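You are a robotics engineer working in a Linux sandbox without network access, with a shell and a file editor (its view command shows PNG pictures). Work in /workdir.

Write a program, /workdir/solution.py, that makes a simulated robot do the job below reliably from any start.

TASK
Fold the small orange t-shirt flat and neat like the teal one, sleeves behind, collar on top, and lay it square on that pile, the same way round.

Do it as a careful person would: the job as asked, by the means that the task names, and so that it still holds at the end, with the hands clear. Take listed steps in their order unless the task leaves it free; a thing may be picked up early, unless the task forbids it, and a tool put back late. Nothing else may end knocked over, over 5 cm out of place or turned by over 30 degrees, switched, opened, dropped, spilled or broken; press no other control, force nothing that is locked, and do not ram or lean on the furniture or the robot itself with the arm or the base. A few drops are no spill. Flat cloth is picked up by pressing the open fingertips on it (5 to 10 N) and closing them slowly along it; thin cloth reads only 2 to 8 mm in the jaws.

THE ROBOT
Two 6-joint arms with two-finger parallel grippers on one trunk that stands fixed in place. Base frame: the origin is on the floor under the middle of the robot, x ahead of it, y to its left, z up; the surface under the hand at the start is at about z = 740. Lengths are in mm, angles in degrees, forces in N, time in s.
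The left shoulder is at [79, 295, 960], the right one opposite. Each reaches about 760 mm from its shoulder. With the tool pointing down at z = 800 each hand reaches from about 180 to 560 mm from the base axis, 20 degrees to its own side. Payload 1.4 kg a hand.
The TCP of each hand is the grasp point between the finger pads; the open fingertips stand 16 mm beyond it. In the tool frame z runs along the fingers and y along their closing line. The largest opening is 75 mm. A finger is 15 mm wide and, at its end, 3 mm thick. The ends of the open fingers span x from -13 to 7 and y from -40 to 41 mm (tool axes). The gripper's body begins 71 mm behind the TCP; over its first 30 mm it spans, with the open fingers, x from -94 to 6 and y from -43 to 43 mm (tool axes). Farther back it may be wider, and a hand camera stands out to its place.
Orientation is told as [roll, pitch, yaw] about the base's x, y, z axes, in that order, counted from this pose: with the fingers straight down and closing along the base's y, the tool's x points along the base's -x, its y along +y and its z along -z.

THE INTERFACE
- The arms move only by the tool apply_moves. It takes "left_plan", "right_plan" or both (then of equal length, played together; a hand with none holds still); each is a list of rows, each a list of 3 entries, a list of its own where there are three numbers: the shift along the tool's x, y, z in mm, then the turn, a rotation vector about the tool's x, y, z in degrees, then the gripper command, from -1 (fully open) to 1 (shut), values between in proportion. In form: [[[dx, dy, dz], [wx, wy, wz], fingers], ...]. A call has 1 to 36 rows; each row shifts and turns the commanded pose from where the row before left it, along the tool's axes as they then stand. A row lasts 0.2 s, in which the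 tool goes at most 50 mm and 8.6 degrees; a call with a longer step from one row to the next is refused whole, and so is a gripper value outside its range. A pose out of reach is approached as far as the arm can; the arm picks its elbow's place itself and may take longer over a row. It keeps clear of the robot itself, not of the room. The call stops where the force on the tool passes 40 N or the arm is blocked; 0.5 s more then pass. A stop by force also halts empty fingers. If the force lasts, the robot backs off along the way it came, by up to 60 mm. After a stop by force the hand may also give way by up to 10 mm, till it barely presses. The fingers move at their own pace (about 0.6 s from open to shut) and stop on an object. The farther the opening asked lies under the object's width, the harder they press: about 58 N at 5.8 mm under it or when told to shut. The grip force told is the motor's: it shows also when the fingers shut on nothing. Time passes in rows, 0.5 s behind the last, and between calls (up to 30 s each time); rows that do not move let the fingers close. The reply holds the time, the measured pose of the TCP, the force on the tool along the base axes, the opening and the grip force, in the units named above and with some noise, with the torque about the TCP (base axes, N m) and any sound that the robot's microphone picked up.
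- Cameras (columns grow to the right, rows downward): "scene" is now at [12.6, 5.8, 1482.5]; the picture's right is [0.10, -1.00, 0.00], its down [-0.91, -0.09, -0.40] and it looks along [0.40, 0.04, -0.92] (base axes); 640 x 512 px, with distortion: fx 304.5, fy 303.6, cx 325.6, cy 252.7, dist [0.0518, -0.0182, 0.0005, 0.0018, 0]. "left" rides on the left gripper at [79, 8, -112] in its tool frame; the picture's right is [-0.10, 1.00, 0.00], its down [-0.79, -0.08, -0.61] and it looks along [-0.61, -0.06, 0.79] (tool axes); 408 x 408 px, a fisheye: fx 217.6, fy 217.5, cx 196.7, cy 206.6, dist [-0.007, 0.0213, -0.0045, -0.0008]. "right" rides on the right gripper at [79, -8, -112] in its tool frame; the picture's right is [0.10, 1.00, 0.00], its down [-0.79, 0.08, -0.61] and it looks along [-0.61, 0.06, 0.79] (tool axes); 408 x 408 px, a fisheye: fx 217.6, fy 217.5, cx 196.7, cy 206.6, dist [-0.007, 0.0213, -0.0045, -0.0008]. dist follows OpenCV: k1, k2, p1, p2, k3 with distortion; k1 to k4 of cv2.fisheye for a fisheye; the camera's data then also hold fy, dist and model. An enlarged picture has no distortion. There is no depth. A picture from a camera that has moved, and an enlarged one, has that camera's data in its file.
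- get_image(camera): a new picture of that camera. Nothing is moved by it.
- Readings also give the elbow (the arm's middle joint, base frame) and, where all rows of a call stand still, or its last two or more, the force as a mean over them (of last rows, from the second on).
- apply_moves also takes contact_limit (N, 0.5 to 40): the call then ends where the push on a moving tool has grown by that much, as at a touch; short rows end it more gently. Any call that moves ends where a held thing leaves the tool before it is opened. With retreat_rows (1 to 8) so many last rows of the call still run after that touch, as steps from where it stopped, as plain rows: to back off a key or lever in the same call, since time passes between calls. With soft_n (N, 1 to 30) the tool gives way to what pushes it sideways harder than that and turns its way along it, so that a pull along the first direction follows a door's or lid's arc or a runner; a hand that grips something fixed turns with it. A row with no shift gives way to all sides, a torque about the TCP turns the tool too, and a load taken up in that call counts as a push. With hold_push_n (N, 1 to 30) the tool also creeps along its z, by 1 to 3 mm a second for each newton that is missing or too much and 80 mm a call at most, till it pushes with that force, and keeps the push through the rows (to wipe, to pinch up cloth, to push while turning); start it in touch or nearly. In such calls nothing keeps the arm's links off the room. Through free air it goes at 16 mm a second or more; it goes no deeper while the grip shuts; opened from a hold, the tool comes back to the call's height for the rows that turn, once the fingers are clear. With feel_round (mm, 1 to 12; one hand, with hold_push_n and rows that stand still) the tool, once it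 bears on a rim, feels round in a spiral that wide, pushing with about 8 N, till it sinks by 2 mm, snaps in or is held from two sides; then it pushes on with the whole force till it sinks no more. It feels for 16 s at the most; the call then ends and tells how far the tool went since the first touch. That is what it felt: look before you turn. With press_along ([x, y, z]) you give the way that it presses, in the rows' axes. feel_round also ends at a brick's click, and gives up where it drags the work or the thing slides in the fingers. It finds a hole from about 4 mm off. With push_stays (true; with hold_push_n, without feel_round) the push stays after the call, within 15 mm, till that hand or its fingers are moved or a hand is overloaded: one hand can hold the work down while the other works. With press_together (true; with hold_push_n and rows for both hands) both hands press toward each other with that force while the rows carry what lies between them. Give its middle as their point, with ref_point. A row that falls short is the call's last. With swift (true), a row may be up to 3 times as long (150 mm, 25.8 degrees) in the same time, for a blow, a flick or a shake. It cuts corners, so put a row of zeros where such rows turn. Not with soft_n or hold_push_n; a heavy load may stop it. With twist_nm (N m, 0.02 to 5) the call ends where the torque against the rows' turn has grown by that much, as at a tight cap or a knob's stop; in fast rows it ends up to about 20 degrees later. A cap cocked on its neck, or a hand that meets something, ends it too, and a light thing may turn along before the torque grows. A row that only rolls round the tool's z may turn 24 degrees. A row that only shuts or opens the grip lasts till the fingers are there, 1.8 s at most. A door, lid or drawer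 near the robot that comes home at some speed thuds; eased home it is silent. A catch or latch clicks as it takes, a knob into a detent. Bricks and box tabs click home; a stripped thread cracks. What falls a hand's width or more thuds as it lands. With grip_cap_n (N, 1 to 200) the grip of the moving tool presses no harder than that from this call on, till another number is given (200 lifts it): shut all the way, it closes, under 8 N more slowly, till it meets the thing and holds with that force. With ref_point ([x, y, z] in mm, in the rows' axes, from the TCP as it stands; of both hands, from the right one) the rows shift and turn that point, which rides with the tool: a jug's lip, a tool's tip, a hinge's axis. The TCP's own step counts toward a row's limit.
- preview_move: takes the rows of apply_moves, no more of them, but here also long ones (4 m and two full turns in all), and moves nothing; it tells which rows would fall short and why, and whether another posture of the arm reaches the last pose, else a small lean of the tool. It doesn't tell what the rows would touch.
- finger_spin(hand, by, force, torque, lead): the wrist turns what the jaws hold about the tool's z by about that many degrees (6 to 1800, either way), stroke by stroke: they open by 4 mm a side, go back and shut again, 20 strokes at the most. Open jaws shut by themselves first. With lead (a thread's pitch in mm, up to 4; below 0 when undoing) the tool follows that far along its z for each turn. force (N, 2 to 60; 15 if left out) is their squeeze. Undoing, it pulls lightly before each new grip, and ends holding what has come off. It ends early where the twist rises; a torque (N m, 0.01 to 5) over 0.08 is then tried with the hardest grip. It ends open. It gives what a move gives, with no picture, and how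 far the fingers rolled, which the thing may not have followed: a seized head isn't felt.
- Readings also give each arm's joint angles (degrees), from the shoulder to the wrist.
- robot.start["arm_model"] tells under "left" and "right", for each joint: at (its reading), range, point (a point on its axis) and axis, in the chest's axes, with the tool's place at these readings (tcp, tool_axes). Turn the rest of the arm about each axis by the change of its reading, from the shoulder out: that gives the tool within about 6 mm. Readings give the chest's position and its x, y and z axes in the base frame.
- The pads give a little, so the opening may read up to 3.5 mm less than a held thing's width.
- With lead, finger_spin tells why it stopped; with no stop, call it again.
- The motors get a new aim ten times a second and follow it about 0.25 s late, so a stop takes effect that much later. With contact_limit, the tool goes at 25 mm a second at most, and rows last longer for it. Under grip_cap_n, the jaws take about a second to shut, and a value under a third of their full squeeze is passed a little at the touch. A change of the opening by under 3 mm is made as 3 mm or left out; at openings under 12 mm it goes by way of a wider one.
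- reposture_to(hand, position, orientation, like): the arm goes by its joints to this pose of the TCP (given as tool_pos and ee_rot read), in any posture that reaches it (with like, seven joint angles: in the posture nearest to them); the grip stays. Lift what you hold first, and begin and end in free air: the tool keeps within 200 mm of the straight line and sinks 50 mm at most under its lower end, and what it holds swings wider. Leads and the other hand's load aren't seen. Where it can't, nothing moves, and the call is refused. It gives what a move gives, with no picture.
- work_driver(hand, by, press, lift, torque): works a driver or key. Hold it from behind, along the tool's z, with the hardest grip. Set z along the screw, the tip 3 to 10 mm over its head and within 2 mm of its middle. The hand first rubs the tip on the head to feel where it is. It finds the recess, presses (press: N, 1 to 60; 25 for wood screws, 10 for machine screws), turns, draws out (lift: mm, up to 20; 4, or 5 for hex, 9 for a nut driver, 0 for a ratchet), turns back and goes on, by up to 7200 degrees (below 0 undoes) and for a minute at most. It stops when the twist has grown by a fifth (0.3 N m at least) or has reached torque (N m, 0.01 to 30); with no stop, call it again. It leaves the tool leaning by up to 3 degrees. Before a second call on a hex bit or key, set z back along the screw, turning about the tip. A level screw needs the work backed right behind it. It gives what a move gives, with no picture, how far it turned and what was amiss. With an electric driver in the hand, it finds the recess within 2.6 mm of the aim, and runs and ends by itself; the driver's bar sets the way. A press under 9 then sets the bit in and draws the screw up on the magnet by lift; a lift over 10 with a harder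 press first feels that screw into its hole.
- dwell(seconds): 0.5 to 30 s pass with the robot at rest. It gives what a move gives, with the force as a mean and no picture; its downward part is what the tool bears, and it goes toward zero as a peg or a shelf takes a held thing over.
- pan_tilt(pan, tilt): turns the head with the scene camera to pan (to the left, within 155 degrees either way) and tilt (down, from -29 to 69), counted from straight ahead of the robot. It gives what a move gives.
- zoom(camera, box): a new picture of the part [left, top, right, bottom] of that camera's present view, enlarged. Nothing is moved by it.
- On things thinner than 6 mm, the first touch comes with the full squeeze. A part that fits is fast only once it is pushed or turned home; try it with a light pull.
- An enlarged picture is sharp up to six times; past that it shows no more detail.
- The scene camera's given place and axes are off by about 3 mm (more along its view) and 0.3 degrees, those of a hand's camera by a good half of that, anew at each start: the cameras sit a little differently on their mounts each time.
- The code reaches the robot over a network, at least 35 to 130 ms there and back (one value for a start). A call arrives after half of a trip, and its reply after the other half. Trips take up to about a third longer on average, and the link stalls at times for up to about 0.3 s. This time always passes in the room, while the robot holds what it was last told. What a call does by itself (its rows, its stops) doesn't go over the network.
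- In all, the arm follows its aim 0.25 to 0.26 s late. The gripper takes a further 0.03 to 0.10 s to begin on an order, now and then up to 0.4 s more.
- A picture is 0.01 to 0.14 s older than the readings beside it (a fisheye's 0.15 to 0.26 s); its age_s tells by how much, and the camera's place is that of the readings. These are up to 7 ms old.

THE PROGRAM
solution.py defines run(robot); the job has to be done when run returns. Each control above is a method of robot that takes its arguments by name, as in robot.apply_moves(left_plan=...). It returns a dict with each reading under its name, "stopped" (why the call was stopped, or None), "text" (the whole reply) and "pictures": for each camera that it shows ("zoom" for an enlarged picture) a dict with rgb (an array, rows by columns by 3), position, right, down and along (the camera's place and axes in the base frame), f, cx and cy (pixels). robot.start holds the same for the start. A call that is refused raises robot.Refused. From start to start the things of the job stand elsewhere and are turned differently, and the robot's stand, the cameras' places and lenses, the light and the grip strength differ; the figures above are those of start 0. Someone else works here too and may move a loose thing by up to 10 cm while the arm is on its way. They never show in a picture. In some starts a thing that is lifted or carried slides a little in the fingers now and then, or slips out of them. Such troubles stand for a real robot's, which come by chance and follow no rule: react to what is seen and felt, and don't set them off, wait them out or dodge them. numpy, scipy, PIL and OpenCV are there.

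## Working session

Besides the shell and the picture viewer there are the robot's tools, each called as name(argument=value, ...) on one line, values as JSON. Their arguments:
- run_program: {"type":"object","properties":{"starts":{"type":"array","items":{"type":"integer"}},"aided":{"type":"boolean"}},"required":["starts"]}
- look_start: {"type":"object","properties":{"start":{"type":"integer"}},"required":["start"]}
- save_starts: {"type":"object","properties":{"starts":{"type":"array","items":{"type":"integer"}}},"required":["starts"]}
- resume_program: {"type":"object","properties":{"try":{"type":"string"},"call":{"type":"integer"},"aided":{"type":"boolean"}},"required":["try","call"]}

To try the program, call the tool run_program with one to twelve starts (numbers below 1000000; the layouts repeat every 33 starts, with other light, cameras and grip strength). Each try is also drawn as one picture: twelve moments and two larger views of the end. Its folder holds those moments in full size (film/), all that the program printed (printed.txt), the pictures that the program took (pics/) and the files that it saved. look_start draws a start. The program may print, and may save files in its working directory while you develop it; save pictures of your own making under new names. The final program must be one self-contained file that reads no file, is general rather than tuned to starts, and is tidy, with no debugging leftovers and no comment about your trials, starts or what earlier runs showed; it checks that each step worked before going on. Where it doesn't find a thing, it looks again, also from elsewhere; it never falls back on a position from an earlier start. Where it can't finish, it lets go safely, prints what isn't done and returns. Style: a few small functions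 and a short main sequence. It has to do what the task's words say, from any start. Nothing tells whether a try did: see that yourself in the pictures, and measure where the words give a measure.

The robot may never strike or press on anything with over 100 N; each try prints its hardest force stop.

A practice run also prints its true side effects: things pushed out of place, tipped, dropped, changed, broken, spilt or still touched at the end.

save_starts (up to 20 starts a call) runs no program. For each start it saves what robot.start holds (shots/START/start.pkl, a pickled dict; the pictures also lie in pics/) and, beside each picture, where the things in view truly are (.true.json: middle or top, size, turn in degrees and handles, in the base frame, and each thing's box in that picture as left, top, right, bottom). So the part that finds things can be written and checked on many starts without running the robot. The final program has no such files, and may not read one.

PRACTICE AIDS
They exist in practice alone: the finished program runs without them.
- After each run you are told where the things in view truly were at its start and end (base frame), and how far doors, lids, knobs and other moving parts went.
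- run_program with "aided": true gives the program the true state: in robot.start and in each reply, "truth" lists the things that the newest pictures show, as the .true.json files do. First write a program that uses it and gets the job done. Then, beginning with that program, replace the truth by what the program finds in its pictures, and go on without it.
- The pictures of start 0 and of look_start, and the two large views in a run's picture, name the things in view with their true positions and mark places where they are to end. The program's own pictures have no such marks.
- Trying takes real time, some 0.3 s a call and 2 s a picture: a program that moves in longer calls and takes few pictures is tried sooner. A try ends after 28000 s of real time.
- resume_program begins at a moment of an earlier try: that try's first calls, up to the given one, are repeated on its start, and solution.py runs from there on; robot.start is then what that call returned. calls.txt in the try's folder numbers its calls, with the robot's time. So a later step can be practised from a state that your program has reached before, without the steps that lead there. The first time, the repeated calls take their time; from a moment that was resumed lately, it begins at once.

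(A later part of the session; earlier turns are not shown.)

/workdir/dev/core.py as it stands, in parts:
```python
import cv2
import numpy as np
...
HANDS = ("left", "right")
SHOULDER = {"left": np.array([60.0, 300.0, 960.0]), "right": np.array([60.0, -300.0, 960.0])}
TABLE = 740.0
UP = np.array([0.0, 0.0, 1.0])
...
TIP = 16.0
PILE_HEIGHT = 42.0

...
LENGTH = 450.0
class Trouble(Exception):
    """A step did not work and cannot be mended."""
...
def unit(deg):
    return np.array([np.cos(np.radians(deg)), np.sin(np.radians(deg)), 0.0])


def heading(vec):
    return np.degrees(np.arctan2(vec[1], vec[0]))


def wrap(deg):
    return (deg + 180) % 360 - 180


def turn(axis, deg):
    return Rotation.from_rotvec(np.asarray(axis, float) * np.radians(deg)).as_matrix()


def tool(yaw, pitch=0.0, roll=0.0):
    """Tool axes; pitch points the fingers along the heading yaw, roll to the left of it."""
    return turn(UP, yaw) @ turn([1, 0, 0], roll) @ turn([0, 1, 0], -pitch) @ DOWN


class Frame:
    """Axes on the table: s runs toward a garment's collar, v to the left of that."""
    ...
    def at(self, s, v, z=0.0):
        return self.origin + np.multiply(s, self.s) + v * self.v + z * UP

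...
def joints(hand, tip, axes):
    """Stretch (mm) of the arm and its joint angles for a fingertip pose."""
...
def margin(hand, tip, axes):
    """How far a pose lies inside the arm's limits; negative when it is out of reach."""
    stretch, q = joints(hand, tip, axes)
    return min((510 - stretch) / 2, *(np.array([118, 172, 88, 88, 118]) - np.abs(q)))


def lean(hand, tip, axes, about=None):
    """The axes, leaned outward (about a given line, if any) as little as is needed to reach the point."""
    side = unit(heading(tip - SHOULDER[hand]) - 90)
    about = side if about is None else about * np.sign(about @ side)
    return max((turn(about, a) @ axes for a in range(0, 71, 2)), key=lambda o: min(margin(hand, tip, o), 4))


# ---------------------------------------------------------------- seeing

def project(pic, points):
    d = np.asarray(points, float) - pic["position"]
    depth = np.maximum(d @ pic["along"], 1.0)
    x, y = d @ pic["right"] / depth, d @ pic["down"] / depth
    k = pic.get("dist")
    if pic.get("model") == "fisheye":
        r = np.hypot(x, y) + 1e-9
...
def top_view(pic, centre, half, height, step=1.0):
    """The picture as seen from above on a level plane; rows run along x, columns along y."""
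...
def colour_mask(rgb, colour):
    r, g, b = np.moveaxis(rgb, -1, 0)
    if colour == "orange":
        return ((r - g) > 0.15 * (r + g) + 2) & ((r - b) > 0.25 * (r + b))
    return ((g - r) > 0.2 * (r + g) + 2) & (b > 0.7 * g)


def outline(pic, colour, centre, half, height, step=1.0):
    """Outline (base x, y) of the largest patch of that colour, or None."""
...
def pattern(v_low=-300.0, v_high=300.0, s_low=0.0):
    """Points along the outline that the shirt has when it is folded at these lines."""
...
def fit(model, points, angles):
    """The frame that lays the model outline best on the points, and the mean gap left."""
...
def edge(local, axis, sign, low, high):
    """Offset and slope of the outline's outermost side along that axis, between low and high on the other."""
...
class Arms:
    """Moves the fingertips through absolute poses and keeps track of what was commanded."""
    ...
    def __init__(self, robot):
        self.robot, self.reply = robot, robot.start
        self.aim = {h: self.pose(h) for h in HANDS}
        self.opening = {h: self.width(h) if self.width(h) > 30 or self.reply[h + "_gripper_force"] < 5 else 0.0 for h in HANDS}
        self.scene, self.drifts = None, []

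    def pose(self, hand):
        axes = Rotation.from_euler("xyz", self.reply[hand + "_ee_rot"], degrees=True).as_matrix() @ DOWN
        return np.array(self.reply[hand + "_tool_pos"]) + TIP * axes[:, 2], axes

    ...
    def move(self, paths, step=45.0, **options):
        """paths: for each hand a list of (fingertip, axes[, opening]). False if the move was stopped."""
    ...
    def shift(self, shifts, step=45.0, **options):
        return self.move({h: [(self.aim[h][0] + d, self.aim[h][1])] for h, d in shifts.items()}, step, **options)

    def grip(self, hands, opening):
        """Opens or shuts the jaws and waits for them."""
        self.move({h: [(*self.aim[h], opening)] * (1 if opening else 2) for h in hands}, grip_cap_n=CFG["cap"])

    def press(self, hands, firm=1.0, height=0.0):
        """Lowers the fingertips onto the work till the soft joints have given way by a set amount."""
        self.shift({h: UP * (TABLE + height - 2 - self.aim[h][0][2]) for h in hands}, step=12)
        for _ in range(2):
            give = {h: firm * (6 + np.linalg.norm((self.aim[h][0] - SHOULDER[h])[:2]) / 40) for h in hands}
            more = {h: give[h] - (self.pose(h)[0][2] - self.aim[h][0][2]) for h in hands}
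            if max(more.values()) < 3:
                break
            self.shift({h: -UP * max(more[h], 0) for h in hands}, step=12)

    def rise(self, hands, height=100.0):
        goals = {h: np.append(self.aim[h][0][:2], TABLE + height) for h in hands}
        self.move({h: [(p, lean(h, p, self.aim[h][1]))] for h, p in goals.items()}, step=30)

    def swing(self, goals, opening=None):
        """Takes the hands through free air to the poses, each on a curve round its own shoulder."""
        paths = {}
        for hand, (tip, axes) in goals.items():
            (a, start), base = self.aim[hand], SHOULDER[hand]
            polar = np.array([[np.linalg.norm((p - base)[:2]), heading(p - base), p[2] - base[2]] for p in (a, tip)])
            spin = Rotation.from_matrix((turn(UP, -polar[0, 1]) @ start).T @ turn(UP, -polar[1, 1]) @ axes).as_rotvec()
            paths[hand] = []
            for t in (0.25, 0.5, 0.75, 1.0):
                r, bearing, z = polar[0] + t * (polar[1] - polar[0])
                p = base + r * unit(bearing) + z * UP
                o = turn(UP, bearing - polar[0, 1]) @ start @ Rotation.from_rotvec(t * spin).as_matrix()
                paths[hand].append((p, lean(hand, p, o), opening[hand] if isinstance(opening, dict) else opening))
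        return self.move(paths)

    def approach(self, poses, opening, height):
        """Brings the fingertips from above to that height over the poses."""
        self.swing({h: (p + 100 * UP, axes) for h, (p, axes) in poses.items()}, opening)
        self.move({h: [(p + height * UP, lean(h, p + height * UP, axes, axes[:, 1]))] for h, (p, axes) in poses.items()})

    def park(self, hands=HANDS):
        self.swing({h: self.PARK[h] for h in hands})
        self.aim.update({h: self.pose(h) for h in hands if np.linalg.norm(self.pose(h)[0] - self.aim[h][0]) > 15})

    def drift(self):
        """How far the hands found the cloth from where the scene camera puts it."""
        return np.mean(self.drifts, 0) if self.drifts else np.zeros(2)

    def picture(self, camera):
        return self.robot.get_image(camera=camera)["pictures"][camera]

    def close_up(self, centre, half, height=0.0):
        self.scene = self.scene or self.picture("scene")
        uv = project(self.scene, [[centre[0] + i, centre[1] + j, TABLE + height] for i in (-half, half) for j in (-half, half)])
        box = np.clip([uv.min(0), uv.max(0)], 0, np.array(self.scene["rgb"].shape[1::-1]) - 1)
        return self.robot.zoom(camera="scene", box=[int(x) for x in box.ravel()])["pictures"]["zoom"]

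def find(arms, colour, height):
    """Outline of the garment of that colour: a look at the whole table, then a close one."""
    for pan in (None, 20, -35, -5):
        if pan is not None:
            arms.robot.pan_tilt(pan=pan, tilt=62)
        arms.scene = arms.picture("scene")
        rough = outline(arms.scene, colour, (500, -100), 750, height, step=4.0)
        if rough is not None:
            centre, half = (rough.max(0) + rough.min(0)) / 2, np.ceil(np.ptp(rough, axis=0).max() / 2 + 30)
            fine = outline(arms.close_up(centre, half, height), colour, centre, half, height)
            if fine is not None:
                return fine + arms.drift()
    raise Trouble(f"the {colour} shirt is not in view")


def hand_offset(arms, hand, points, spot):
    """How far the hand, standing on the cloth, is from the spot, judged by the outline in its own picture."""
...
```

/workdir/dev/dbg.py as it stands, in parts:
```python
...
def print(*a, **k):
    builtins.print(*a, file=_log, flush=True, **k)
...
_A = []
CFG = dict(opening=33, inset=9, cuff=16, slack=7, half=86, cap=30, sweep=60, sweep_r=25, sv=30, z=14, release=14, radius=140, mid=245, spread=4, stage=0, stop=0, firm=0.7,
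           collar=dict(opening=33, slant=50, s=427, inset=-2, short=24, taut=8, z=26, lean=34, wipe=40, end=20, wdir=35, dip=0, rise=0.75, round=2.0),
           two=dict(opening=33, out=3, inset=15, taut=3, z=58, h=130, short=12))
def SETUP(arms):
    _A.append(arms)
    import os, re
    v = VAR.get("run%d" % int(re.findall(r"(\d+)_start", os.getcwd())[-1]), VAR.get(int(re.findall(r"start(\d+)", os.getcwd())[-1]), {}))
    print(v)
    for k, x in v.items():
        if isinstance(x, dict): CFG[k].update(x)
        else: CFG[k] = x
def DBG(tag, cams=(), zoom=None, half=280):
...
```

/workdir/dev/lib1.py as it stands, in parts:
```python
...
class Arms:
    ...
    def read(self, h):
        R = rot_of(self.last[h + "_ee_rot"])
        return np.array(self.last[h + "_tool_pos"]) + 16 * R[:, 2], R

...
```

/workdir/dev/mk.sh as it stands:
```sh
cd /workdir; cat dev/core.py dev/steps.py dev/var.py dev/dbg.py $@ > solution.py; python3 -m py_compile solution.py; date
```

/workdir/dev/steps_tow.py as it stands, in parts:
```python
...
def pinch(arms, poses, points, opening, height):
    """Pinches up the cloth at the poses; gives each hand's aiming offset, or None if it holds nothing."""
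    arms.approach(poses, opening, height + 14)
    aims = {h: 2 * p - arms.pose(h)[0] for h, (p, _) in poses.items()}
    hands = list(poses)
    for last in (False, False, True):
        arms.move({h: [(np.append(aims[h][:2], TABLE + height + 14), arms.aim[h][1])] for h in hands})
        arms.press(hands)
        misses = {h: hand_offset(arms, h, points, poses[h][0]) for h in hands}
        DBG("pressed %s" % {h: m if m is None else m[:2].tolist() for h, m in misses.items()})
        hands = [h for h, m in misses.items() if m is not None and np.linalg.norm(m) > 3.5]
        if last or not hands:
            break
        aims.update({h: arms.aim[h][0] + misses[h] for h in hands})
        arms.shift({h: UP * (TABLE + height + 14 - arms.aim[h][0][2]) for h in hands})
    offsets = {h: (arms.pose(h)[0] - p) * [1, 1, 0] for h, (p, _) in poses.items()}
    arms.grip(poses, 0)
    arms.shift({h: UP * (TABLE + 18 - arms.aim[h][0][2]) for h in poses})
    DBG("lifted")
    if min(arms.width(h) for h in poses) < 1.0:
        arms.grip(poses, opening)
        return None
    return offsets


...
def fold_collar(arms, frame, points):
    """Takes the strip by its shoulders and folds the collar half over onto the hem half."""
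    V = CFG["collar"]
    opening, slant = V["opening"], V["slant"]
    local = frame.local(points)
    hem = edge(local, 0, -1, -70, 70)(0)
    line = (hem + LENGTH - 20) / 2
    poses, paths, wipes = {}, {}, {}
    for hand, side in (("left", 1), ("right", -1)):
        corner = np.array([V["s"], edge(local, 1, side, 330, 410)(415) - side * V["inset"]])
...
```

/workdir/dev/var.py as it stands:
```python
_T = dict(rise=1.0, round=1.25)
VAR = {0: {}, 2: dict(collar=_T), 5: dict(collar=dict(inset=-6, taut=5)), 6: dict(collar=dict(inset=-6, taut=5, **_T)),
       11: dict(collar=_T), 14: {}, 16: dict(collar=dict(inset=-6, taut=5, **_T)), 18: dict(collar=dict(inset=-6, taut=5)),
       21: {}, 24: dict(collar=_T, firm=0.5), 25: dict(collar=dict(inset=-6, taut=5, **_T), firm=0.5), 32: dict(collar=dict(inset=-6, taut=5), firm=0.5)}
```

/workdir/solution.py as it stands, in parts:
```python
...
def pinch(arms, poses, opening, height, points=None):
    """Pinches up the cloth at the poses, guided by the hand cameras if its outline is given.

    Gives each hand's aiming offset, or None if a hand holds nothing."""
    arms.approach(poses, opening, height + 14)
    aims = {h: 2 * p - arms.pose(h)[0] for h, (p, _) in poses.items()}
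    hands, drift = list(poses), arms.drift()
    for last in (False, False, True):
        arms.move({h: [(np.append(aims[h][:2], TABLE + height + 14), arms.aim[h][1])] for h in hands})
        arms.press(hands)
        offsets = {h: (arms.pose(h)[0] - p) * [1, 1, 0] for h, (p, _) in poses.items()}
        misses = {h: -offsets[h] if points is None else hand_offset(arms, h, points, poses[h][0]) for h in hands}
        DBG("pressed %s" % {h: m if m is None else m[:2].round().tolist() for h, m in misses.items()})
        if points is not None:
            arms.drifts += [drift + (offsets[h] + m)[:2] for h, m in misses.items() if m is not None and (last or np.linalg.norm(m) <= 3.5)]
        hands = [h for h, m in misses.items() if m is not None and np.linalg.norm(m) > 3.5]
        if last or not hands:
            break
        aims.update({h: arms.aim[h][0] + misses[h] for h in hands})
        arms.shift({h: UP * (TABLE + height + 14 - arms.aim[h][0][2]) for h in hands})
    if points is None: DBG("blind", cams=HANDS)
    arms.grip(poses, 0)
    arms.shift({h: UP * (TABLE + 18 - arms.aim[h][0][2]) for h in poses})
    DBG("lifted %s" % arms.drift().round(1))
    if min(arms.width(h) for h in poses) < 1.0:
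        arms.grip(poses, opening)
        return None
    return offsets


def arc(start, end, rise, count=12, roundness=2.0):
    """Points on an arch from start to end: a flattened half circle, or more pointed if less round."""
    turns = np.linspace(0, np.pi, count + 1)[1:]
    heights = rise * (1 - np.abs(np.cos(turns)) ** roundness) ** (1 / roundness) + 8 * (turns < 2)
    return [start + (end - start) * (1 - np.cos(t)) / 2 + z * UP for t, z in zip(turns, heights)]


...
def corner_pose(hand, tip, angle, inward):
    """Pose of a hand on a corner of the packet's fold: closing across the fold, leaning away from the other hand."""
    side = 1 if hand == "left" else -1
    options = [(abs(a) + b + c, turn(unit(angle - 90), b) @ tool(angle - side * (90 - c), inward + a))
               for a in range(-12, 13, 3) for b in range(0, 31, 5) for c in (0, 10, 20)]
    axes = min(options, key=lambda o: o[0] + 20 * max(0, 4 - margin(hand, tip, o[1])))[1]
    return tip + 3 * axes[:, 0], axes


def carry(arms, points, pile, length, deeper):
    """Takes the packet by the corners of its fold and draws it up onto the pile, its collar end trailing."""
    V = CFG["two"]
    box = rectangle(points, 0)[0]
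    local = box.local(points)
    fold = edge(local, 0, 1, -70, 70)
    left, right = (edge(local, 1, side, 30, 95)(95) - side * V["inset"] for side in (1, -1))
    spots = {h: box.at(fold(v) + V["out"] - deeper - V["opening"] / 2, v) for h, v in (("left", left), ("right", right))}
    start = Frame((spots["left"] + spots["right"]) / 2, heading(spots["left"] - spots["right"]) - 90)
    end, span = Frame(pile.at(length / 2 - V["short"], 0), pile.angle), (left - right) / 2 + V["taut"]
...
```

```bash
cd /workdir/dev; cp steps.py steps_039.py; cp core.py core_039.py; python3 - <<'E'
s=open('core.py').read()
old=s[s.index('def lean(hand'):s.index('# ---------------------------------------------------------------- seeing')]
new='''def lean(hand, tip, axes, about=None):
    """The axes, leaned outward (about a given line, if any) and twisted as little as is needed to reach the point."""
    side = unit(heading(tip - SHOULDER[hand]) - 90)
    about = side if about is None else about * np.sign(about @ side)
    options = []
    for angle in range(0, 71, 2):
        leaned = turn(about, angle) @ axes
        spin = joints(hand, tip, leaned)[1][-1]
        options.append(leaned @ turn(UP, spin - np.clip(spin, -112, 112)))
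        if margin(hand, tip, options[-1]) >= 4:
            break
    return max(options, key=lambda o: margin(hand, tip, o))


'''
s=s.replace(old,new)
s=s.replace("self.scene, self.drifts = None, []","self.scene, self.drifts, self.seen = None, [], {}")
s=s.replace('''    def grip(self, hands, opening):''','''    def draw(self, shifts, step, about=None):
        """Like shift, but the hands lean as far as the way asks for."""
        ends = {h: self.aim[h][0] + d for h, d in shifts.items()}
        return self.move({h: [(p, lean(h, p, self.aim[h][1], about))] for h, p in ends.items()}, step)

    def grip(self, hands, opening):''')
s=s.replace('''    def press(self, hands, firm=1.0, height=0.0):
        """Lowers the fingertips onto the work till the soft joints have given way by a set amount."""
        self.shift({h: UP * (TABLE + height - 2 - self.aim[h][0][2]) for h in hands}, step=12)''','''    def holding(self):
        return min(self.width(h) for h in HANDS) > 1.3

    def press(self, hands, firm):
        """Lowers the fingertips onto the work till the soft joints have given way by a set amount."""
        self.shift({h: UP * (TABLE - 2 - self.aim[h][0][2]) for h in hands}, step=12)''')
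s=s.replace("if max(more.values()) < 3:","if max(more.values()) < 2:")
old=s[s.index('    def rise(self'):s.index('    def swing(self')]
s=s.replace(old,'''    def leave(self, hands=HANDS, height=100.0):
        """Takes the hands straight up and out of the camera's view."""
        self.draw({h: UP * max(TABLE + height - self.aim[h][0][2], 1.0) for h in hands}, 30)
        self.swing({h: self.PARK[h] for h in hands})
        self.aim.update({h: self.pose(h) for h in hands if np.linalg.norm(self.pose(h)[0] - self.aim[h][0]) > 15})

''')
old=s[s.index('    def approach(self'):s.index('    def drift(self')]
s=s.replace(old,'''    def approach(self, poses, opening, height):
        """Brings the fingertips from above to that height over the poses; False if the work was moved meanwhile."""
        self.swing({h: (p + 100 * UP, axes) for h, (p, axes) in poses.items()}, opening)
        if self.disturbed():
            return False
        self.move({h: [(p + height * UP, lean(h, p + height * UP, axes, axes[:, 1]))] for h, (p, axes) in poses.items()})
        return True

    def disturbed(self):
        """Whether a garment that was looked at since the last approach now shows well outside that outline."""
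        pic, half, step, strays = self.picture("scene"), 400, 4.0, 0
        while self.seen:
            colour, (points, height) = self.seen.popitem()
            mask = colour_mask(top_view(pic, points.mean(0), half, height, step), colour).astype(np.uint8)
            known = [np.int32(np.round((points - points.mean(0) + half) / step))[:, ::-1].copy()]
            cv2.polylines(cv2.fillPoly(mask, known, 0), known, True, 0, 3)
            strays += cv2.morphologyEx(mask, cv2.MORPH_OPEN, np.ones((3, 3), np.uint8)).sum()
        if strays: DBG("strays %d" % strays)
        return strays > 40

''')
s=s.replace('''            if fine is not None:
                return fine + arms.drift()''','''            if fine is not None:
                arms.seen[colour] = (fine, height)
                return fine + arms.drift()''')
open('core.py','w').write(s)
E
cat > steps.py <<'E'

# ---------------------------------------------------------------- folding

def half_width(s):
    """Half the width of the folded strip; it tapers, since the collar end spreads when it is turned over."""
    return np.interp(s, [0, LENGTH], CFG["half"])


def slide(arms, frame, goal, spots, points, spread, low):
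    """Presses both hands on the shirt and slides it from one frame to the other, keeping its outline beyond low."""
    swing, middle = wrap(goal.angle - frame.angle), np.mean(spots, 0)
    start, end = frame.at(*middle), goal.at(*middle)
    shares = np.linspace(0, 1, int(max(abs(swing) / 7, np.linalg.norm(end - start) / 25, 2)) + 2)
    centres = [start + t * (end - start) for t in shares]
    for t, centre in zip(shares[1:], centres[1:]):
        centre[:2] = np.maximum(centre[:2], low - ((points - start[:2]) @ turn(UP, swing * t)[:2, :2].T).min(0))
    paths = {}
    for hand, spot in zip(HANDS, spots):
        arm = frame.at(*spot) - start
        tips = [c + turn(UP, swing * t) @ (arm + spread * min(4 * t, 1) * unit(heading(arm))) for c, t in zip(centres, shares)]
        yaw = heading(tips[len(tips) // 2] - SHOULDER[hand]) - swing / 2
        paths[hand] = [(p, lean(hand, p, tool(yaw + swing * t))) for p, t in zip(tips, shares)]
    if arms.approach({h: p[0] for h, p in paths.items()}, 0, 35):
        arms.press(HANDS, CFG["firm"])
        DBG("slide")
        arms.move({h: [(np.append(p[:2], arms.aim[h][0][2]), axes) for p, axes in path[1:]] for h, path in paths.items()})
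        lag = {h: (arms.aim[h][0] - arms.pose(h)[0]) * [1, 1, 0] for h in HANDS}
        arms.shift(lag, step=20)
        DBG("slid")
        arms.shift({h: 30 * UP - lag[h] for h in HANDS}, step=20)
    arms.leave()


def survey(arms, model, angles):
    """The frame and outline of the orange shirt, if it has the shape of the model, else None."""
    points = find(arms, "orange", 3 if np.ptp(model[:, 1]) > 250 else 7)
    frame, gap = fit(model, points, angles)
    REPORT(frame, points, gap)
    return (frame, points) if gap < 9 else None


def bring(arms, model, goal, spots, spread, low):
    """Slides the shirt till it lies at the goal, with the hands at these spots of it; gives its frame and outline."""
    for attempt in range(4):
        seen = survey(arms, model, range(0, 360, 30))
        if seen is None:
            raise Trouble("the shirt does not lie as it should for the next fold")
        frame, points = seen
        swing = wrap(goal.angle - frame.angle)
        if attempt == 3 or (abs(swing) < 7 and np.linalg.norm(frame.at(225, 0) - goal.at(225, 0)) < 30):
            return seen
        across = 140 * unit(90 - swing / 2 - frame.angle)[:2]
        slide(arms, frame, goal, spots or [(245, 0) + across, (245, 0) - across], points, spread, low)


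def pinch(arms, poses, height, firm, points=None):
    """Pinches up the cloth at the poses, guided by the hand cameras if its outline is given.

    Gives each hand's aiming offset, or None if a hand holds nothing."""
    if not arms.approach(poses, OPENING, height):
        return None
    aims = {h: 2 * p - arms.pose(h)[0] for h, (p, _) in poses.items()}
    hands, drift = HANDS, arms.drift()
    for last in (False, False, True):
        arms.move({h: [(np.append(aims[h][:2], TABLE + height), arms.aim[h][1])] for h in hands})
        arms.press(hands, firm)
        offsets = {h: (arms.pose(h)[0] - p) * [1, 1, 0] for h, (p, _) in poses.items()}
        misses = {h: -offsets[h] if points is None else hand_offset(arms, h, points, poses[h][0]) for h in hands}
        DBG("pressed %s" % {h: m if m is None else m[:2].round().tolist() for h, m in misses.items()})
        hands = [h for h, m in misses.items() if m is not None and np.linalg.norm(m) > 3.5 and not last]
        if points is not None:
            arms.drifts += [drift + (offsets[h] + m)[:2] for h, m in misses.items() if m is not None and h not in hands]
        if not hands:
            break
        aims.update({h: arms.aim[h][0] + misses[h] for h in hands})
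        arms.shift({h: UP * (TABLE + height - arms.aim[h][0][2]) for h in hands})
    if points is None: DBG("blind", cams=HANDS)
    arms.grip(HANDS, 0)
    arms.shift({h: UP * (TABLE + 18 - arms.aim[h][0][2]) for h in HANDS})
    DBG("lifted %s" % arms.drift().round(1))
    if not arms.holding():
        arms.grip(HANDS, OPENING)
        return None
    return offsets


def arc(start, end, rise, count, roundness=2.0):
    """Points on an arch from start to end: a flattened half circle, or more pointed if less round."""
    turns = np.linspace(0, np.pi, count + 1)[1:]
    heights = rise * (1 - np.abs(np.cos(turns)) ** roundness) ** (1 / roundness) + 8 * (turns < 2)
    return [start + (end - start) * (1 - np.cos(t)) / 2 + z * UP for t, z in zip(turns, heights)]


def lay_over(arms, paths, wipes, about=None):
    """Takes the pinched cloth along the paths and wipes it off the fingers; after an early slip lays it back."""
    over = arms.move(paths)
    if not over:
        reached = int(np.argmin([np.linalg.norm(p - arms.pose("left")[0]) for p, _ in paths["left"]]))
        over = reached > len(paths["left"]) / 2
        arms.move({h: path[reached:] if over else path[reached::-1] for h, path in paths.items()})
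    DBG("over", zoom=None if about is not None else (330, 0), half=170)
    arms.grip(HANDS, 14 if over else OPENING)
    if over:
        arms.draw(wipes, 15, about)
    return over


def fold_side(arms, frame, points, side, attempt):
    """Folds one side over with its sleeve, a hand at the hem and a hand at the cuff."""
    local = frame.local(points)
    seam = side * edge(local, 1, side, 15, 90)(14)
    hem = edge(local, 0, -1, *sorted((side * 110, side * 155)))(side * 150)
    depth = np.max(side * local[:, 1]) - 16
    cuff = local[side * local[:, 1] > depth, 0]
    spots = {"left": ((cuff.min() + cuff.max()) / 2, depth), "right": (hem + 14, seam - 9)}
    poses, paths = {}, {}
    for hand, (s, v) in spots.items():
        line = half_width(s) if side > 0 else 2 * half_width(s) - edge(local, 1, 1, 20, 400)(s)
        height = 18 if side < 0 and hand == "left" else 14
        start, end = frame.at(s, side * (v - OPENING / 2)), frame.at(s, side * (2 * (line + 7) - v + OPENING), height)
        tips = [start] + arc(start, end, 0.7 * (v - OPENING - line), 12)
        axes = max((tool(frame.angle + a) for a in (0, 180)), key=lambda o: min(margin(hand, p, o) for p in tips))
        poses[hand], *paths[hand] = [(p + 3 * axes[:, 0], axes) for p in tips]
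    offsets = pinch(arms, poses, 18, CFG["hard"] + 0.2 * attempt, points)
    if offsets is None:
        return False
    paths = {h: [(p + offsets[h], lean(h, p + offsets[h], axes, frame.s)) for p, axes in paths[h]] for h in HANDS}
    return lay_over(arms, paths, {"left": -side * 60 * frame.v, "right": -side * 25 * frame.v}, frame.s)


def fold_collar(arms, frame, points, attempt):
    """Takes the strip by its shoulders and folds the collar half over onto the hem half."""
    V = CFG["collar"]
    local, slant = frame.local(points), V["slant"]
    line = (edge(local, 0, -1, -70, 70)(0) + LENGTH - 20) / 2
    poses, paths, wipes = {}, {}, {}
    for hand, side in zip(HANDS, (1, -1)):
        out = unit(side * slant)[:2]
        corner = np.array([V["s"], edge(local, 1, side, 330, 410)(415) - side * V["inset"]]) - 5 * attempt * out
        inner = corner - out * OPENING
        start = frame.at(*(corner + inner) / 2)
        end = frame.at(2 * line - inner[0] + V["short"], inner[1] + side * V["taut"], V["z"])
        path = []
        for t, p in zip(np.linspace(0, 1, 21), [start] + arc(start, end, V["rise"] * (inner[0] - line), 20, V["round"])):
            yaw = frame.angle - side * (90 - np.interp(t, [0, 0.5, 1], [slant, 0, -20]))
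            towards = frame.angle - side * np.interp(t, [0, 0.4], [90 - slant, 90])
            axes = turn(unit(towards - 90), 34) @ tool(yaw)
            axes = lean(hand, p, axes, None if t else axes[:, 1])
            path.append((p + 3 * axes[:, 0], axes))
        poses[hand], *paths[hand] = path
        wipes[hand] = -40 * unit(frame.angle - side * 35)
    return pinch(arms, poses, 21, CFG["hard"]) is not None and lay_over(arms, paths, wipes)


def fold(arms, name, how, *place):
    """Brings the shirt into place and makes a fold; looks and tries again where the cloth was not taken."""
    for attempt in range(4):
        done = how(arms, *bring(arms, *place), attempt=attempt)
        arms.leave()
        if done:
            return
    raise Trouble(f"the {name} is not folded over")


# ---------------------------------------------------------------- stacking

def rectangle(points):
    """Frame at the middle of a folded shirt, its s pointing away from the robot, and its size."""
    frame = Frame(points.mean(0), (cv2.minAreaRect(points.astype(np.float32))[2] + 45) % 90 - 45)
    left, right = (edge(frame.local(points), 1, side, -65, 75) for side in (1, -1))
    frame = Frame(frame.at(0, (left(0) + right(0)) / 2), frame.angle + np.degrees(np.arctan((left[1] + right[1]) / 2)))
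    local = frame.local(points)
    return Frame(frame.at((local[:, 0].max() + local[:, 0].min()) / 2, 0), frame.angle), np.ptp(local, axis=0)


def push(arms, pile, size, goal):
    """Pushes the pile toward the goal by the foot of one side, with both fingers of the open right hand."""
    V = CFG["push"]
    reach = np.linalg.norm(goal.origin - pile.origin)
    swing = np.clip(goal.angle - pile.angle, -reach * V["rate"], reach * V["rate"])
    course = heading(goal.origin - pile.origin) - pile.angle - swing / 2
    side = round(course / 90)
    slant = np.clip(course - 90 * side, -V["slant"], V["slant"])
    depth, width = np.roll(size, side) / 2
    across = -depth * np.tan(np.radians(slant)) - V["c"] ** 2 * np.radians(swing) / reach
    across = np.clip(across, 48 - width, width - 48)
    way = reach * unit(pile.angle + swing / 2 + 90 * side + slant)
    steps = [(0, 45)] + [(t, 10) for t in np.linspace(0, 1, 7)] + [(1, 40)]
    paths = []
    for flip in (1, -1):
        paths.append([])
        for t, gap in steps:
            frame = Frame(pile.origin + t * way, pile.angle + 90 * side + t * swing)
            tip, wanted = frame.at(-depth - gap, across, V["z"]), tool(frame.angle + 90 - 90 * flip, V["tilt"] * flip)
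            axes = lean("right", tip, wanted)
            paths[-1].append((tip + 3 * axes[:, 0] + 40 * abs(axes[2, 1]) * UP, axes, wanted))
    path = [pose[:2] for pose in max(paths, key=lambda p: min(np.trace(a.T @ b) for _, a, b in p))]
    print("push", side, round(slant), round(across), round(swing), round(reach), "z", path[0][1][:, 2].round(2), path[-1][1][:, 2].round(2))
    if arms.approach({"right": path[0]}, 75, 0):
        DBG("beside", cams=["right"])
        arms.move({"right": path[1:-1]}, step=15)
        DBG("pushed", cams=["right"])
        arms.move({"right": path[-1:]}, step=15)
    arms.leave(["right"], 150)


def move_pile(arms, colour, height, goal, near):
    """Pushes the pile till its top shirt, of that colour, lies near the goal; gives that shirt's frame and size."""
    for _ in range(6):
        frame, size = rectangle(find(arms, colour, height))
        print(colour, frame.origin.round(), round(frame.angle, 1), size.round(), "goal", goal.origin[:2].round(), round(goal.angle))
        if np.linalg.norm(frame.origin - goal.origin) < near:
            return frame, size
        push(arms, frame, size, goal)
    raise Trouble("the pile could not be pushed into place")


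def corner_pose(hand, tip, angle, inward):
    """Pose of a hand on a corner of the packet's fold: closing across the fold, leaning away from the other hand."""
    side = 1 if hand == "left" else -1
    options = [(abs(a) + b + c, turn(unit(angle - 90), b) @ tool(angle - side * (90 - c), inward + a))
               for a in range(-12, 13, 3) for b in range(0, 31, 5) for c in (0, 10, 20)]
    axes = min(options, key=lambda o: o[0] + 20 * max(0, 4 - margin(hand, tip, o[1])))[1]
    return tip + 3 * axes[:, 0], axes


def carry(arms, points, pile, length, attempt):
    """Takes the packet by the corners of its fold and draws it up onto the pile, its collar end trailing."""
    V = CFG["two"]
    box, size = rectangle(points)
    print("packet", box.origin.round(), round(box.angle, 1), size.round())
    if size[0] > length + 50:
        raise Trouble("the shirt is not folded in half")
    local = box.local(points)
    crease = edge(local, 0, 1, -70, 70)
    left, right = (edge(local, 1, side, 30, 95)(95) - side * V["inset"] for side in (1, -1))
    spots = {h: box.at(crease(v) + V["out"] - 5 * attempt - OPENING / 2, v) for h, v in zip(HANDS, (left, right))}
    start = Frame((spots["left"] + spots["right"]) / 2, heading(spots["left"] - spots["right"]) - 90)
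    end, span = Frame(pile.at(length / 2 - V["short"], 0), pile.angle), (left - right) / 2 + V["taut"]

    def through(frame, way, leans):
        paths = {h: [corner_pose(h, frame.at(s, side * span, z), frame.angle, inward) for s, z in way]
                 for h, side, inward in zip(HANDS, (1, -1), leans)}
        return arms.move(paths, step=V["step"])

    poses = {h: corner_pose(h, spots[h], box.angle, inward) for h, inward in zip(HANDS, (38, 25))}
    if pinch(arms, poses, 34, 1.0) is None:
        return False
    H = V["h"]
    ready = min(end.local(start.at(22 - H, 0))[0], -length)
    laid = through(start, [(-15, 55), (-45, 95), (22 - H, H)], (38, 25)) and through(end, [(ready, H)], (48, 18))
    DBG("across", zoom=end.at(-250, 0), half=200)
    laid = laid and through(end, [(-160, H), (-100, H), (-35, H), (-17, H - 24), (-5, H - 48), (0, V["z"])], (48, 18))
    DBG("down")
    if not laid:
        arms.draw({h: 70 * end.s + UP * (TABLE + 60 - arms.aim[h][0][2]) for h in HANDS}, 20)
    arms.grip(HANDS, 24)
    arms.draw({h: side * 35 * end.v + 12 * end.s + 12 * UP for h, side in zip(HANDS, (1, -1))}, 12)
    return laid


def stack(arms):
    """Draws the pile into reach of both hands, lays the packet on it and pushes the pile back to where it was."""
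    home = rectangle(find(arms, "teal", 36))[0]
    work = Frame((np.clip(home.origin[0], 435, 500), -245), home.angle - np.clip(home.angle + 5, -15, 20))
    top = ("teal", 36)
    try:
        for attempt in range(4):
            pile, size = move_pile(arms, *top, work, 22)
            laid = carry(arms, find(arms, "orange", 14), pile, size[0], attempt)
            arms.leave(height=170)
            if laid:
                top = ("orange", 60)
                return check(arms, pile, size)
        raise Trouble("the folded shirt is not on the pile")
    finally:
        move_pile(arms, *top, home, 28)


def check(arms, pile, size):
    """Measures the laid shirt against the one under it."""
    points = find(arms, "orange", 60)
    local = pile.local(points)
    box, dims = rectangle(points)
    print("LAID", pile.local(box.origin).round(), round(box.angle - pile.angle, 1), dims.round(), local.min(0).round(), local.max(0).round())


def run(robot):
    arms = Arms(robot)
    SETUP(arms)
    try:
        robot.pan_tilt(pan=-5, tilt=62)
        arms.leave(height=220)
        clear = find(arms, "teal", 36)[:, 1].max() + 30
        y, half, stage = max(-175, clear + 20), half_width(LENGTH / 2), CFG["stage"]
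        if stage < 1:
            fold(arms, "first side", partial(fold_side, side=1), pattern(), Frame((495, y), 90), None, 4, (-np.inf, clear))
            fold(arms, "second side", partial(fold_side, side=-1), pattern(v_high=half), Frame((330, y), 90), [(340, 30), (70, 30)], 0, (-np.inf, clear))
        if stage < 2:
            fold(arms, "collar half", fold_collar, pattern(-half, half), Frame((220, 10), -2), [(380, 0), (50, 0)], 2, (215, clear))
        if not CFG["stop"]:
            stack(arms)
    except (Trouble, robot.Refused) as trouble:
        print("Not done:", trouble)
        arms.grip(HANDS, OPENING)
        arms.leave()
E
sed -i 's/^import cv2$/from functools import partial\n\nimport cv2/; s/^PILE_HEIGHT = 42.0$/OPENING = 33.0/; s/grip_cap_n=CFG\["cap"\]/grip_cap_n=30/' core.py
python3 - <<'E'
s=open('/workdir/dev/dbg.py').read()
old=s[s.index('CFG = dict('):s.index('def SETUP')]
s=s.replace(old,'''CFG = dict(half=[88, 80], stage=0, stop=0, firm=0.85, hard=1.1,
           push=dict(rate=0.125, slant=35, c=110, z=10, tilt=8),
           collar=dict(slant=50, s=427, inset=-1, short=16, taut=8, z=26, rise=0.75, round=2.0),
           two=dict(out=3, inset=15, taut=3, z=58, h=130, short=14, step=20))
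def REPORT(frame, points, gap):
    local = frame.local(points)
    try: e = "v+ %s v- %s" % (edge(local, 1, 1, 20, 240)((20, 240)).round(), edge(local, 1, -1, 20, 240)((20, 240)).round())
    except Trouble: e = ""
    print("frame", frame.origin[:2].round(), round(frame.angle, 1), "gap %.1f" % gap, e, "ext", local.min(0).round(), local.max(0).round())
''')
open('/workdir/dev/dbg.py','w').write(s)
E
echo 'VAR = {}' > var.py
cat > exp_push.py <<'E'

def run(robot):
    arms = Arms(robot)
    SETUP(arms)
    robot.pan_tilt(pan=-5, tilt=62)
    arms.leave(height=220)
    clear = find(arms, "teal", 36)[:, 1].max() + 30
    frame, points = survey(arms, pattern(), range(0, 360, 30))
    across = 140 * unit(90 - frame.angle)[:2]
    slide(arms, frame, Frame(frame.origin + [-60, 170 - frame.at(245, 0)[1], 0], frame.angle), [(245, 0) + across, (245, 0) - across], points, 4, (-np.inf, clear))
    home = rectangle(find(arms, "teal", 36))[0]
    work = Frame((np.clip(home.origin[0], 435, 500), -245), home.angle - np.clip(home.angle + 5, -15, 20))
    move_pile(arms, "teal", 36, work, 22)
    move_pile(arms, "teal", 36, home, 28)
E
cd ..; bash dev/mk.sh dev/exp_push.py
```

```text
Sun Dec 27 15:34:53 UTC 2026
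```

run_program(starts=[32,18,19,6,21,25,24,14,15,11,5,23])

```text
start 32: the program ran to its end; ended at 96 s after 79 calls; force stops 0; side effects: none; picture: runs/040_start32/film.png
truly, at the start (base frame, mm): small orange t-shirt middle [429.0, -59.0, 742.0], its own corners (two of the hem, then the upper outer ends) [[671.0, 92.0, 742.0], [649.0, -240.0, 742.0], [297.0, -303.0, 743.0], [331.0, 201.0, 743.0]], the middle of its top edge [227.0, -45.0, 742.0], 100% lying open; folded teal t-shirt middle [307.0, -510.0, 771.0], turned 87.0 degrees; folded yellow t-shirt middle [297.0, -498.0, 750.0], turned 84.0 degrees
truly, at the end (base frame, mm): small orange t-shirt middle [370.0, 156.0, 742.0], its own corners (two of the hem, then the upper outer ends) [[607.0, 310.0, 742.0], [590.0, -22.0, 742.0], [249.0, -91.0, 742.0], [270.0, 413.0, 742.0]], the middle of its top edge [172.0, 165.0, 742.0], 100% lying open; folded teal t-shirt middle [313.0, -508.0, 771.0], turned 85.0 degrees; folded yellow t-shirt middle [314.0, -509.0, 750.0], turned 90.0 degrees

start 18: the program crashed; ended at 75 s after 86 calls; force stops 0; side effects: none; picture: runs/040_start18/film.png
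truly, at the start (base frame, mm): small orange t-shirt middle [445.0, 132.0, 742.0], its own corners (two of the hem, then the upper outer ends) [[654.0, 326.0, 742.0], [695.0, -5.0, 742.0], [362.0, -133.0, 743.0], [300.0, 368.0, 743.0]], the middle of its top edge [244.0, 107.0, 742.0], 100% lying open; folded teal t-shirt middle [355.0, -295.0, 771.0], turned 78.0 degrees; folded yellow t-shirt middle [347.0, -282.0, 750.0], turned 76.0 degrees
truly, at the end (base frame, mm): small orange t-shirt middle [392.0, 160.0, 743.0], its own corners (two of the hem, then the upper outer ends) [[592.0, 356.0, 742.0], [636.0, 26.0, 742.0], [328.0, -102.0, 742.0], [248.0, 393.0, 741.0]], the middle of its top edge [198.0, 131.0, 742.0], 100% lying open; folded teal t-shirt middle [355.0, -295.0, 771.0], turned 78.0 degrees
Traceback (most recent call last):
  File "solution.py", line 713, in run
    move_pile(arms, "teal", 36, work, 22)
    ~~~~~~~~~^^^^^^^^^^^^^^^^^^^^^^^^^^^^
  File "solution.py", line 558, in move_pile
    raise Trouble("the pile could not be pushed into place")
<run_path>.Trouble: the pile could not be pushed into place

start 19: the program ran to its end; ended at 84 s after 67 calls; force stops 0; side effects: none; picture: runs/040_start19/film.png
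truly, at the start (base frame, mm): small orange t-shirt middle [440.0, 53.0, 742.0], its own corners (two of the hem, then the upper outer ends) [[666.0, 226.0, 742.0], [677.0, -107.0, 742.0], [333.0, -203.0, 743.0], [317.0, 301.0, 743.0]], the middle of its top edge [237.0, 46.0, 742.0], 100% lying open; folded teal t-shirt middle [355.0, -374.0, 771.0], turned 115.0 degrees; folded yellow t-shirt middle [343.0, -369.0, 750.0], turned 113.0 degrees
truly, at the end (base frame, mm): small orange t-shirt middle [380.0, 170.0, 742.0], its own corners (two of the hem, then the upper outer ends) [[604.0, 345.0, 742.0], [614.0, 12.0, 742.0], [277.0, -86.0, 742.0], [261.0, 418.0, 741.0]], the middle of its top edge [181.0, 163.0, 742.0], 100% lying open; folded teal t-shirt middle [363.0, -389.0, 771.0], turned 113.0 degrees; folded yellow t-shirt middle [389.0, -354.0, 750.0], turned 110.0 degrees

start 6: the program ran to its end; ended at 57 s after 46 calls; force stops 0; side effects: none; picture: runs/040_start6/film.png
truly, at the start (base frame, mm): small orange t-shirt middle [498.0, 158.0, 742.0], its own corners (two of the hem, then the upper outer ends) [[737.0, 314.0, 742.0], [722.0, -18.0, 742.0], [372.0, -89.0, 743.0], [394.0, 415.0, 743.0]], the middle of its top edge [295.0, 167.0, 742.0], 100% lying open; folded teal t-shirt middle [442.0, -287.0, 771.0], turned 61.0 degrees; folded yellow t-shirt middle [438.0, -280.0, 750.0], turned 58.0 degrees
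truly, at the end (base frame, mm): small orange t-shirt middle [451.0, 165.0, 744.0], its own corners (two of the hem, then the upper outer ends) [[671.0, 330.0, 742.0], [668.0, -3.0, 742.0], [357.0, -84.0, 742.0], [356.0, 416.0, 742.0]], the middle of its top edge [264.0, 166.0, 742.0], 99% lying open

start 21: the program ran to its end; ended at 52 s after 46 calls; force stops 0; side effects: none; picture: runs/040_start21/film.png
truly, at the start (base frame, mm): small orange t-shirt middle [403.0, 85.0, 742.0], its own corners (two of the hem, then the upper outer ends) [[595.0, 296.0, 742.0], [664.0, -29.0, 742.0], [344.0, -186.0, 743.0], [238.0, 307.0, 743.0]], the middle of its top edge [205.0, 42.0, 742.0], 100% lying open; folded teal t-shirt middle [444.0, -333.0, 771.0], turned 122.0 degrees; folded yellow t-shirt middle [432.0, -328.0, 750.0], turned 119.0 degrees
truly, at the end (base frame, mm): small orange t-shirt middle [347.0, 161.0, 742.0], its own corners (two of the hem, then the upper outer ends) [[535.0, 372.0, 742.0], [605.0, 46.0, 742.0], [285.0, -109.0, 742.0], [191.0, 387.0, 742.0]], the middle of its top edge [152.0, 123.0, 742.0], 100% lying open

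start 25: the program ran to its end; ended at 78 s after 57 calls; force stops 0; side effects: none; picture: runs/040_start25/film.png
truly, at the start (base frame, mm): small orange t-shirt middle [511.0, -51.0, 742.0], its own corners (two of the hem, then the upper outer ends) [[764.0, 81.0, 742.0], [717.0, -249.0, 742.0], [362.0, -285.0, 743.0], [433.0, 215.0, 743.0]], the middle of its top edge [310.0, -23.0, 742.0], 100% lying open; folded teal t-shirt middle [558.0, -482.0, 771.0], turned 110.0 degrees; folded yellow t-shirt middle [545.0, -480.0, 750.0], turned 107.0 degrees
truly, at the end (base frame, mm): small orange t-shirt middle [454.0, 159.0, 742.0], its own corners (two of the hem, then the upper outer ends) [[696.0, 296.0, 742.0], [660.0, -35.0, 742.0], [317.0, -74.0, 741.0], [376.0, 423.0, 742.0]], the middle of its top edge [258.0, 184.0, 742.0], 100% lying open

start 24: the program ran to its end; ended at 75 s after 57 calls; force stops 0; side effects: none; picture: runs/040_start24/film.png
truly, at the start (base frame, mm): small orange t-shirt middle [487.0, -34.0, 742.0], its own corners (two of the hem, then the upper outer ends) [[698.0, 158.0, 742.0], [736.0, -173.0, 742.0], [401.0, -298.0, 743.0], [344.0, 204.0, 743.0]], the middle of its top edge [285.0, -57.0, 742.0], 100% lying open
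truly, at the end (base frame, mm): small orange t-shirt middle [426.0, 162.0, 742.0], its own corners (two of the hem, then the upper outer ends) [[632.0, 355.0, 742.0], [671.0, 25.0, 742.0], [346.0, -103.0, 743.0], [284.0, 397.0, 741.0]], the middle of its top edge [228.0, 136.0, 742.0], 100% lying open; folded teal t-shirt middle [416.0, -539.0, 771.0], turned 88.0 degrees; folded yellow t-shirt middle [408.0, -537.0, 750.0], turned 88.0 degrees

start 14: the program ran to its end; ended at 73 s after 57 calls; force stops 0; side effects: none; picture: runs/040_start14/film.png
truly, at the start (base frame, mm): small orange t-shirt middle [447.0, -19.0, 742.0], its own corners (two of the hem, then the upper outer ends) [[712.0, 86.0, 742.0], [631.0, -237.0, 742.0], [274.0, -235.0, 743.0], [398.0, 254.0, 743.0]], the middle of its top edge [250.0, 31.0, 742.0], 100% lying open; folded teal t-shirt middle [444.0, -491.0, 771.0], turned 67.0 degrees; folded yellow t-shirt middle [439.0, -484.0, 750.0], turned 65.0 degrees
truly, at the end (base frame, mm): small orange t-shirt middle [391.0, 160.0, 742.0], its own corners (two of the hem, then the upper outer ends) [[650.0, 271.0, 742.0], [577.0, -53.0, 742.0], [231.0, -62.0, 742.0], [335.0, 430.0, 741.0]], the middle of its top edge [196.0, 202.0, 742.0], 100% lying open; folded teal t-shirt middle [447.0, -484.0, 771.0], turned 71.0 degrees; folded yellow t-shirt middle [431.0, -479.0, 750.0], turned 70.0 degrees

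start 15: the program ran to its end; ended at 87 s after 68 calls; force stops 0; side effects: none; picture: runs/040_start15/film.png
truly, at the start (base frame, mm): small orange t-shirt middle [520.0, 131.0, 742.0], its own corners (two of the hem, then the upper outer ends) [[713.0, 341.0, 742.0], [781.0, 15.0, 742.0], [459.0, -140.0, 743.0], [356.0, 355.0, 743.0]], the middle of its top edge [321.0, 90.0, 742.0], 100% lying open; folded teal t-shirt middle [552.0, -340.0, 771.0], turned 101.0 degrees; folded yellow t-shirt middle [539.0, -341.0, 750.0], turned 99.0 degrees
truly, at the end (base frame, mm): small orange t-shirt middle [462.0, 170.0, 742.0], its own corners (two of the hem, then the upper outer ends) [[646.0, 386.0, 742.0], [724.0, 63.0, 742.0], [412.0, -102.0, 742.0], [297.0, 389.0, 741.0]], the middle of its top edge [268.0, 124.0, 742.0], 100% lying open

start 11: the program ran to its end; ended at 69 s after 56 calls; force stops 0; side effects: none; picture: runs/040_start11/film.png
truly, at the start (base frame, mm): small orange t-shirt middle [427.0, -14.0, 742.0], its own corners (two of the hem, then the upper outer ends) [[623.0, 193.0, 742.0], [686.0, -134.0, 742.0], [362.0, -284.0, 743.0], [267.0, 212.0, 743.0]], the middle of its top edge [228.0, -53.0, 742.0], 100% lying open; folded teal t-shirt middle [333.0, -455.0, 771.0], turned 109.0 degrees; folded yellow t-shirt middle [320.0, -454.0, 750.0], turned 107.0 degrees
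truly, at the end (base frame, mm): small orange t-shirt middle [370.0, 162.0, 742.0], its own corners (two of the hem, then the upper outer ends) [[560.0, 370.0, 742.0], [620.0, 43.0, 742.0], [307.0, -108.0, 742.0], [220.0, 387.0, 742.0]], the middle of its top edge [176.0, 124.0, 742.0], 100% lying open; folded teal t-shirt middle [338.0, -451.0, 771.0], turned 108.0 degrees; folded yellow t-shirt middle [330.0, -452.0, 750.0], turned 107.0 degrees

start 5: the program ran to its end; ended at 70 s after 57 calls; force stops 0; side effects: none; picture: runs/040_start5/film.png
truly, at the start (base frame, mm): small orange t-shirt middle [420.0, -47.0, 742.0], its own corners (two of the hem, then the upper outer ends) [[676.0, 78.0, 742.0], [620.0, -250.0, 742.0], [265.0, -277.0, 743.0], [349.0, 221.0, 743.0]], the middle of its top edge [220.0, -13.0, 742.0], 100% lying open; folded teal t-shirt middle [420.0, -565.0, 771.0], turned 110.0 degrees; folded yellow t-shirt middle [407.0, -564.0, 750.0], turned 107.0 degrees
truly, at the end (base frame, mm): small orange t-shirt middle [360.0, 159.0, 742.0], its own corners (two of the hem, then the upper outer ends) [[615.0, 283.0, 742.0], [557.0, -44.0, 742.0], [210.0, -70.0, 741.0], [292.0, 427.0, 742.0]], the middle of its top edge [163.0, 193.0, 742.0], 100% lying open; folded teal t-shirt middle [417.0, -580.0, 771.0], turned 117.0 degrees; folded yellow t-shirt middle [416.0, -555.0, 750.0], turned 112.0 degrees

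start 23: the program ran to its end; ended at 79 s after 68 calls; force stops 0; side effects: none; picture: runs/040_start23/film.png
truly, at the start (base frame, mm): small orange t-shirt middle [426.0, 54.0, 742.0], its own corners (two of the hem, then the upper outer ends) [[662.0, 215.0, 742.0], [653.0, -118.0, 742.0], [305.0, -195.0, 743.0], [317.0, 309.0, 743.0]], the middle of its top edge [223.0, 59.0, 742.0], 100% lying open; folded teal t-shirt middle [359.0, -329.0, 771.0], turned 92.0 degrees; folded yellow t-shirt middle [348.0, -322.0, 750.0], turned 89.0 degrees
truly, at the end (base frame, mm): small orange t-shirt middle [366.0, 164.0, 742.0], its own corners (two of the hem, then the upper outer ends) [[596.0, 328.0, 742.0], [594.0, -5.0, 742.0], [250.0, -86.0, 742.0], [262.0, 417.0, 742.0]], the middle of its top edge [167.0, 167.0, 742.0], 100% lying open; folded teal t-shirt middle [359.0, -337.0, 771.0], turned 95.0 degrees; folded yellow t-shirt middle [354.0, -335.0, 750.0], turned 92.0 degrees
```

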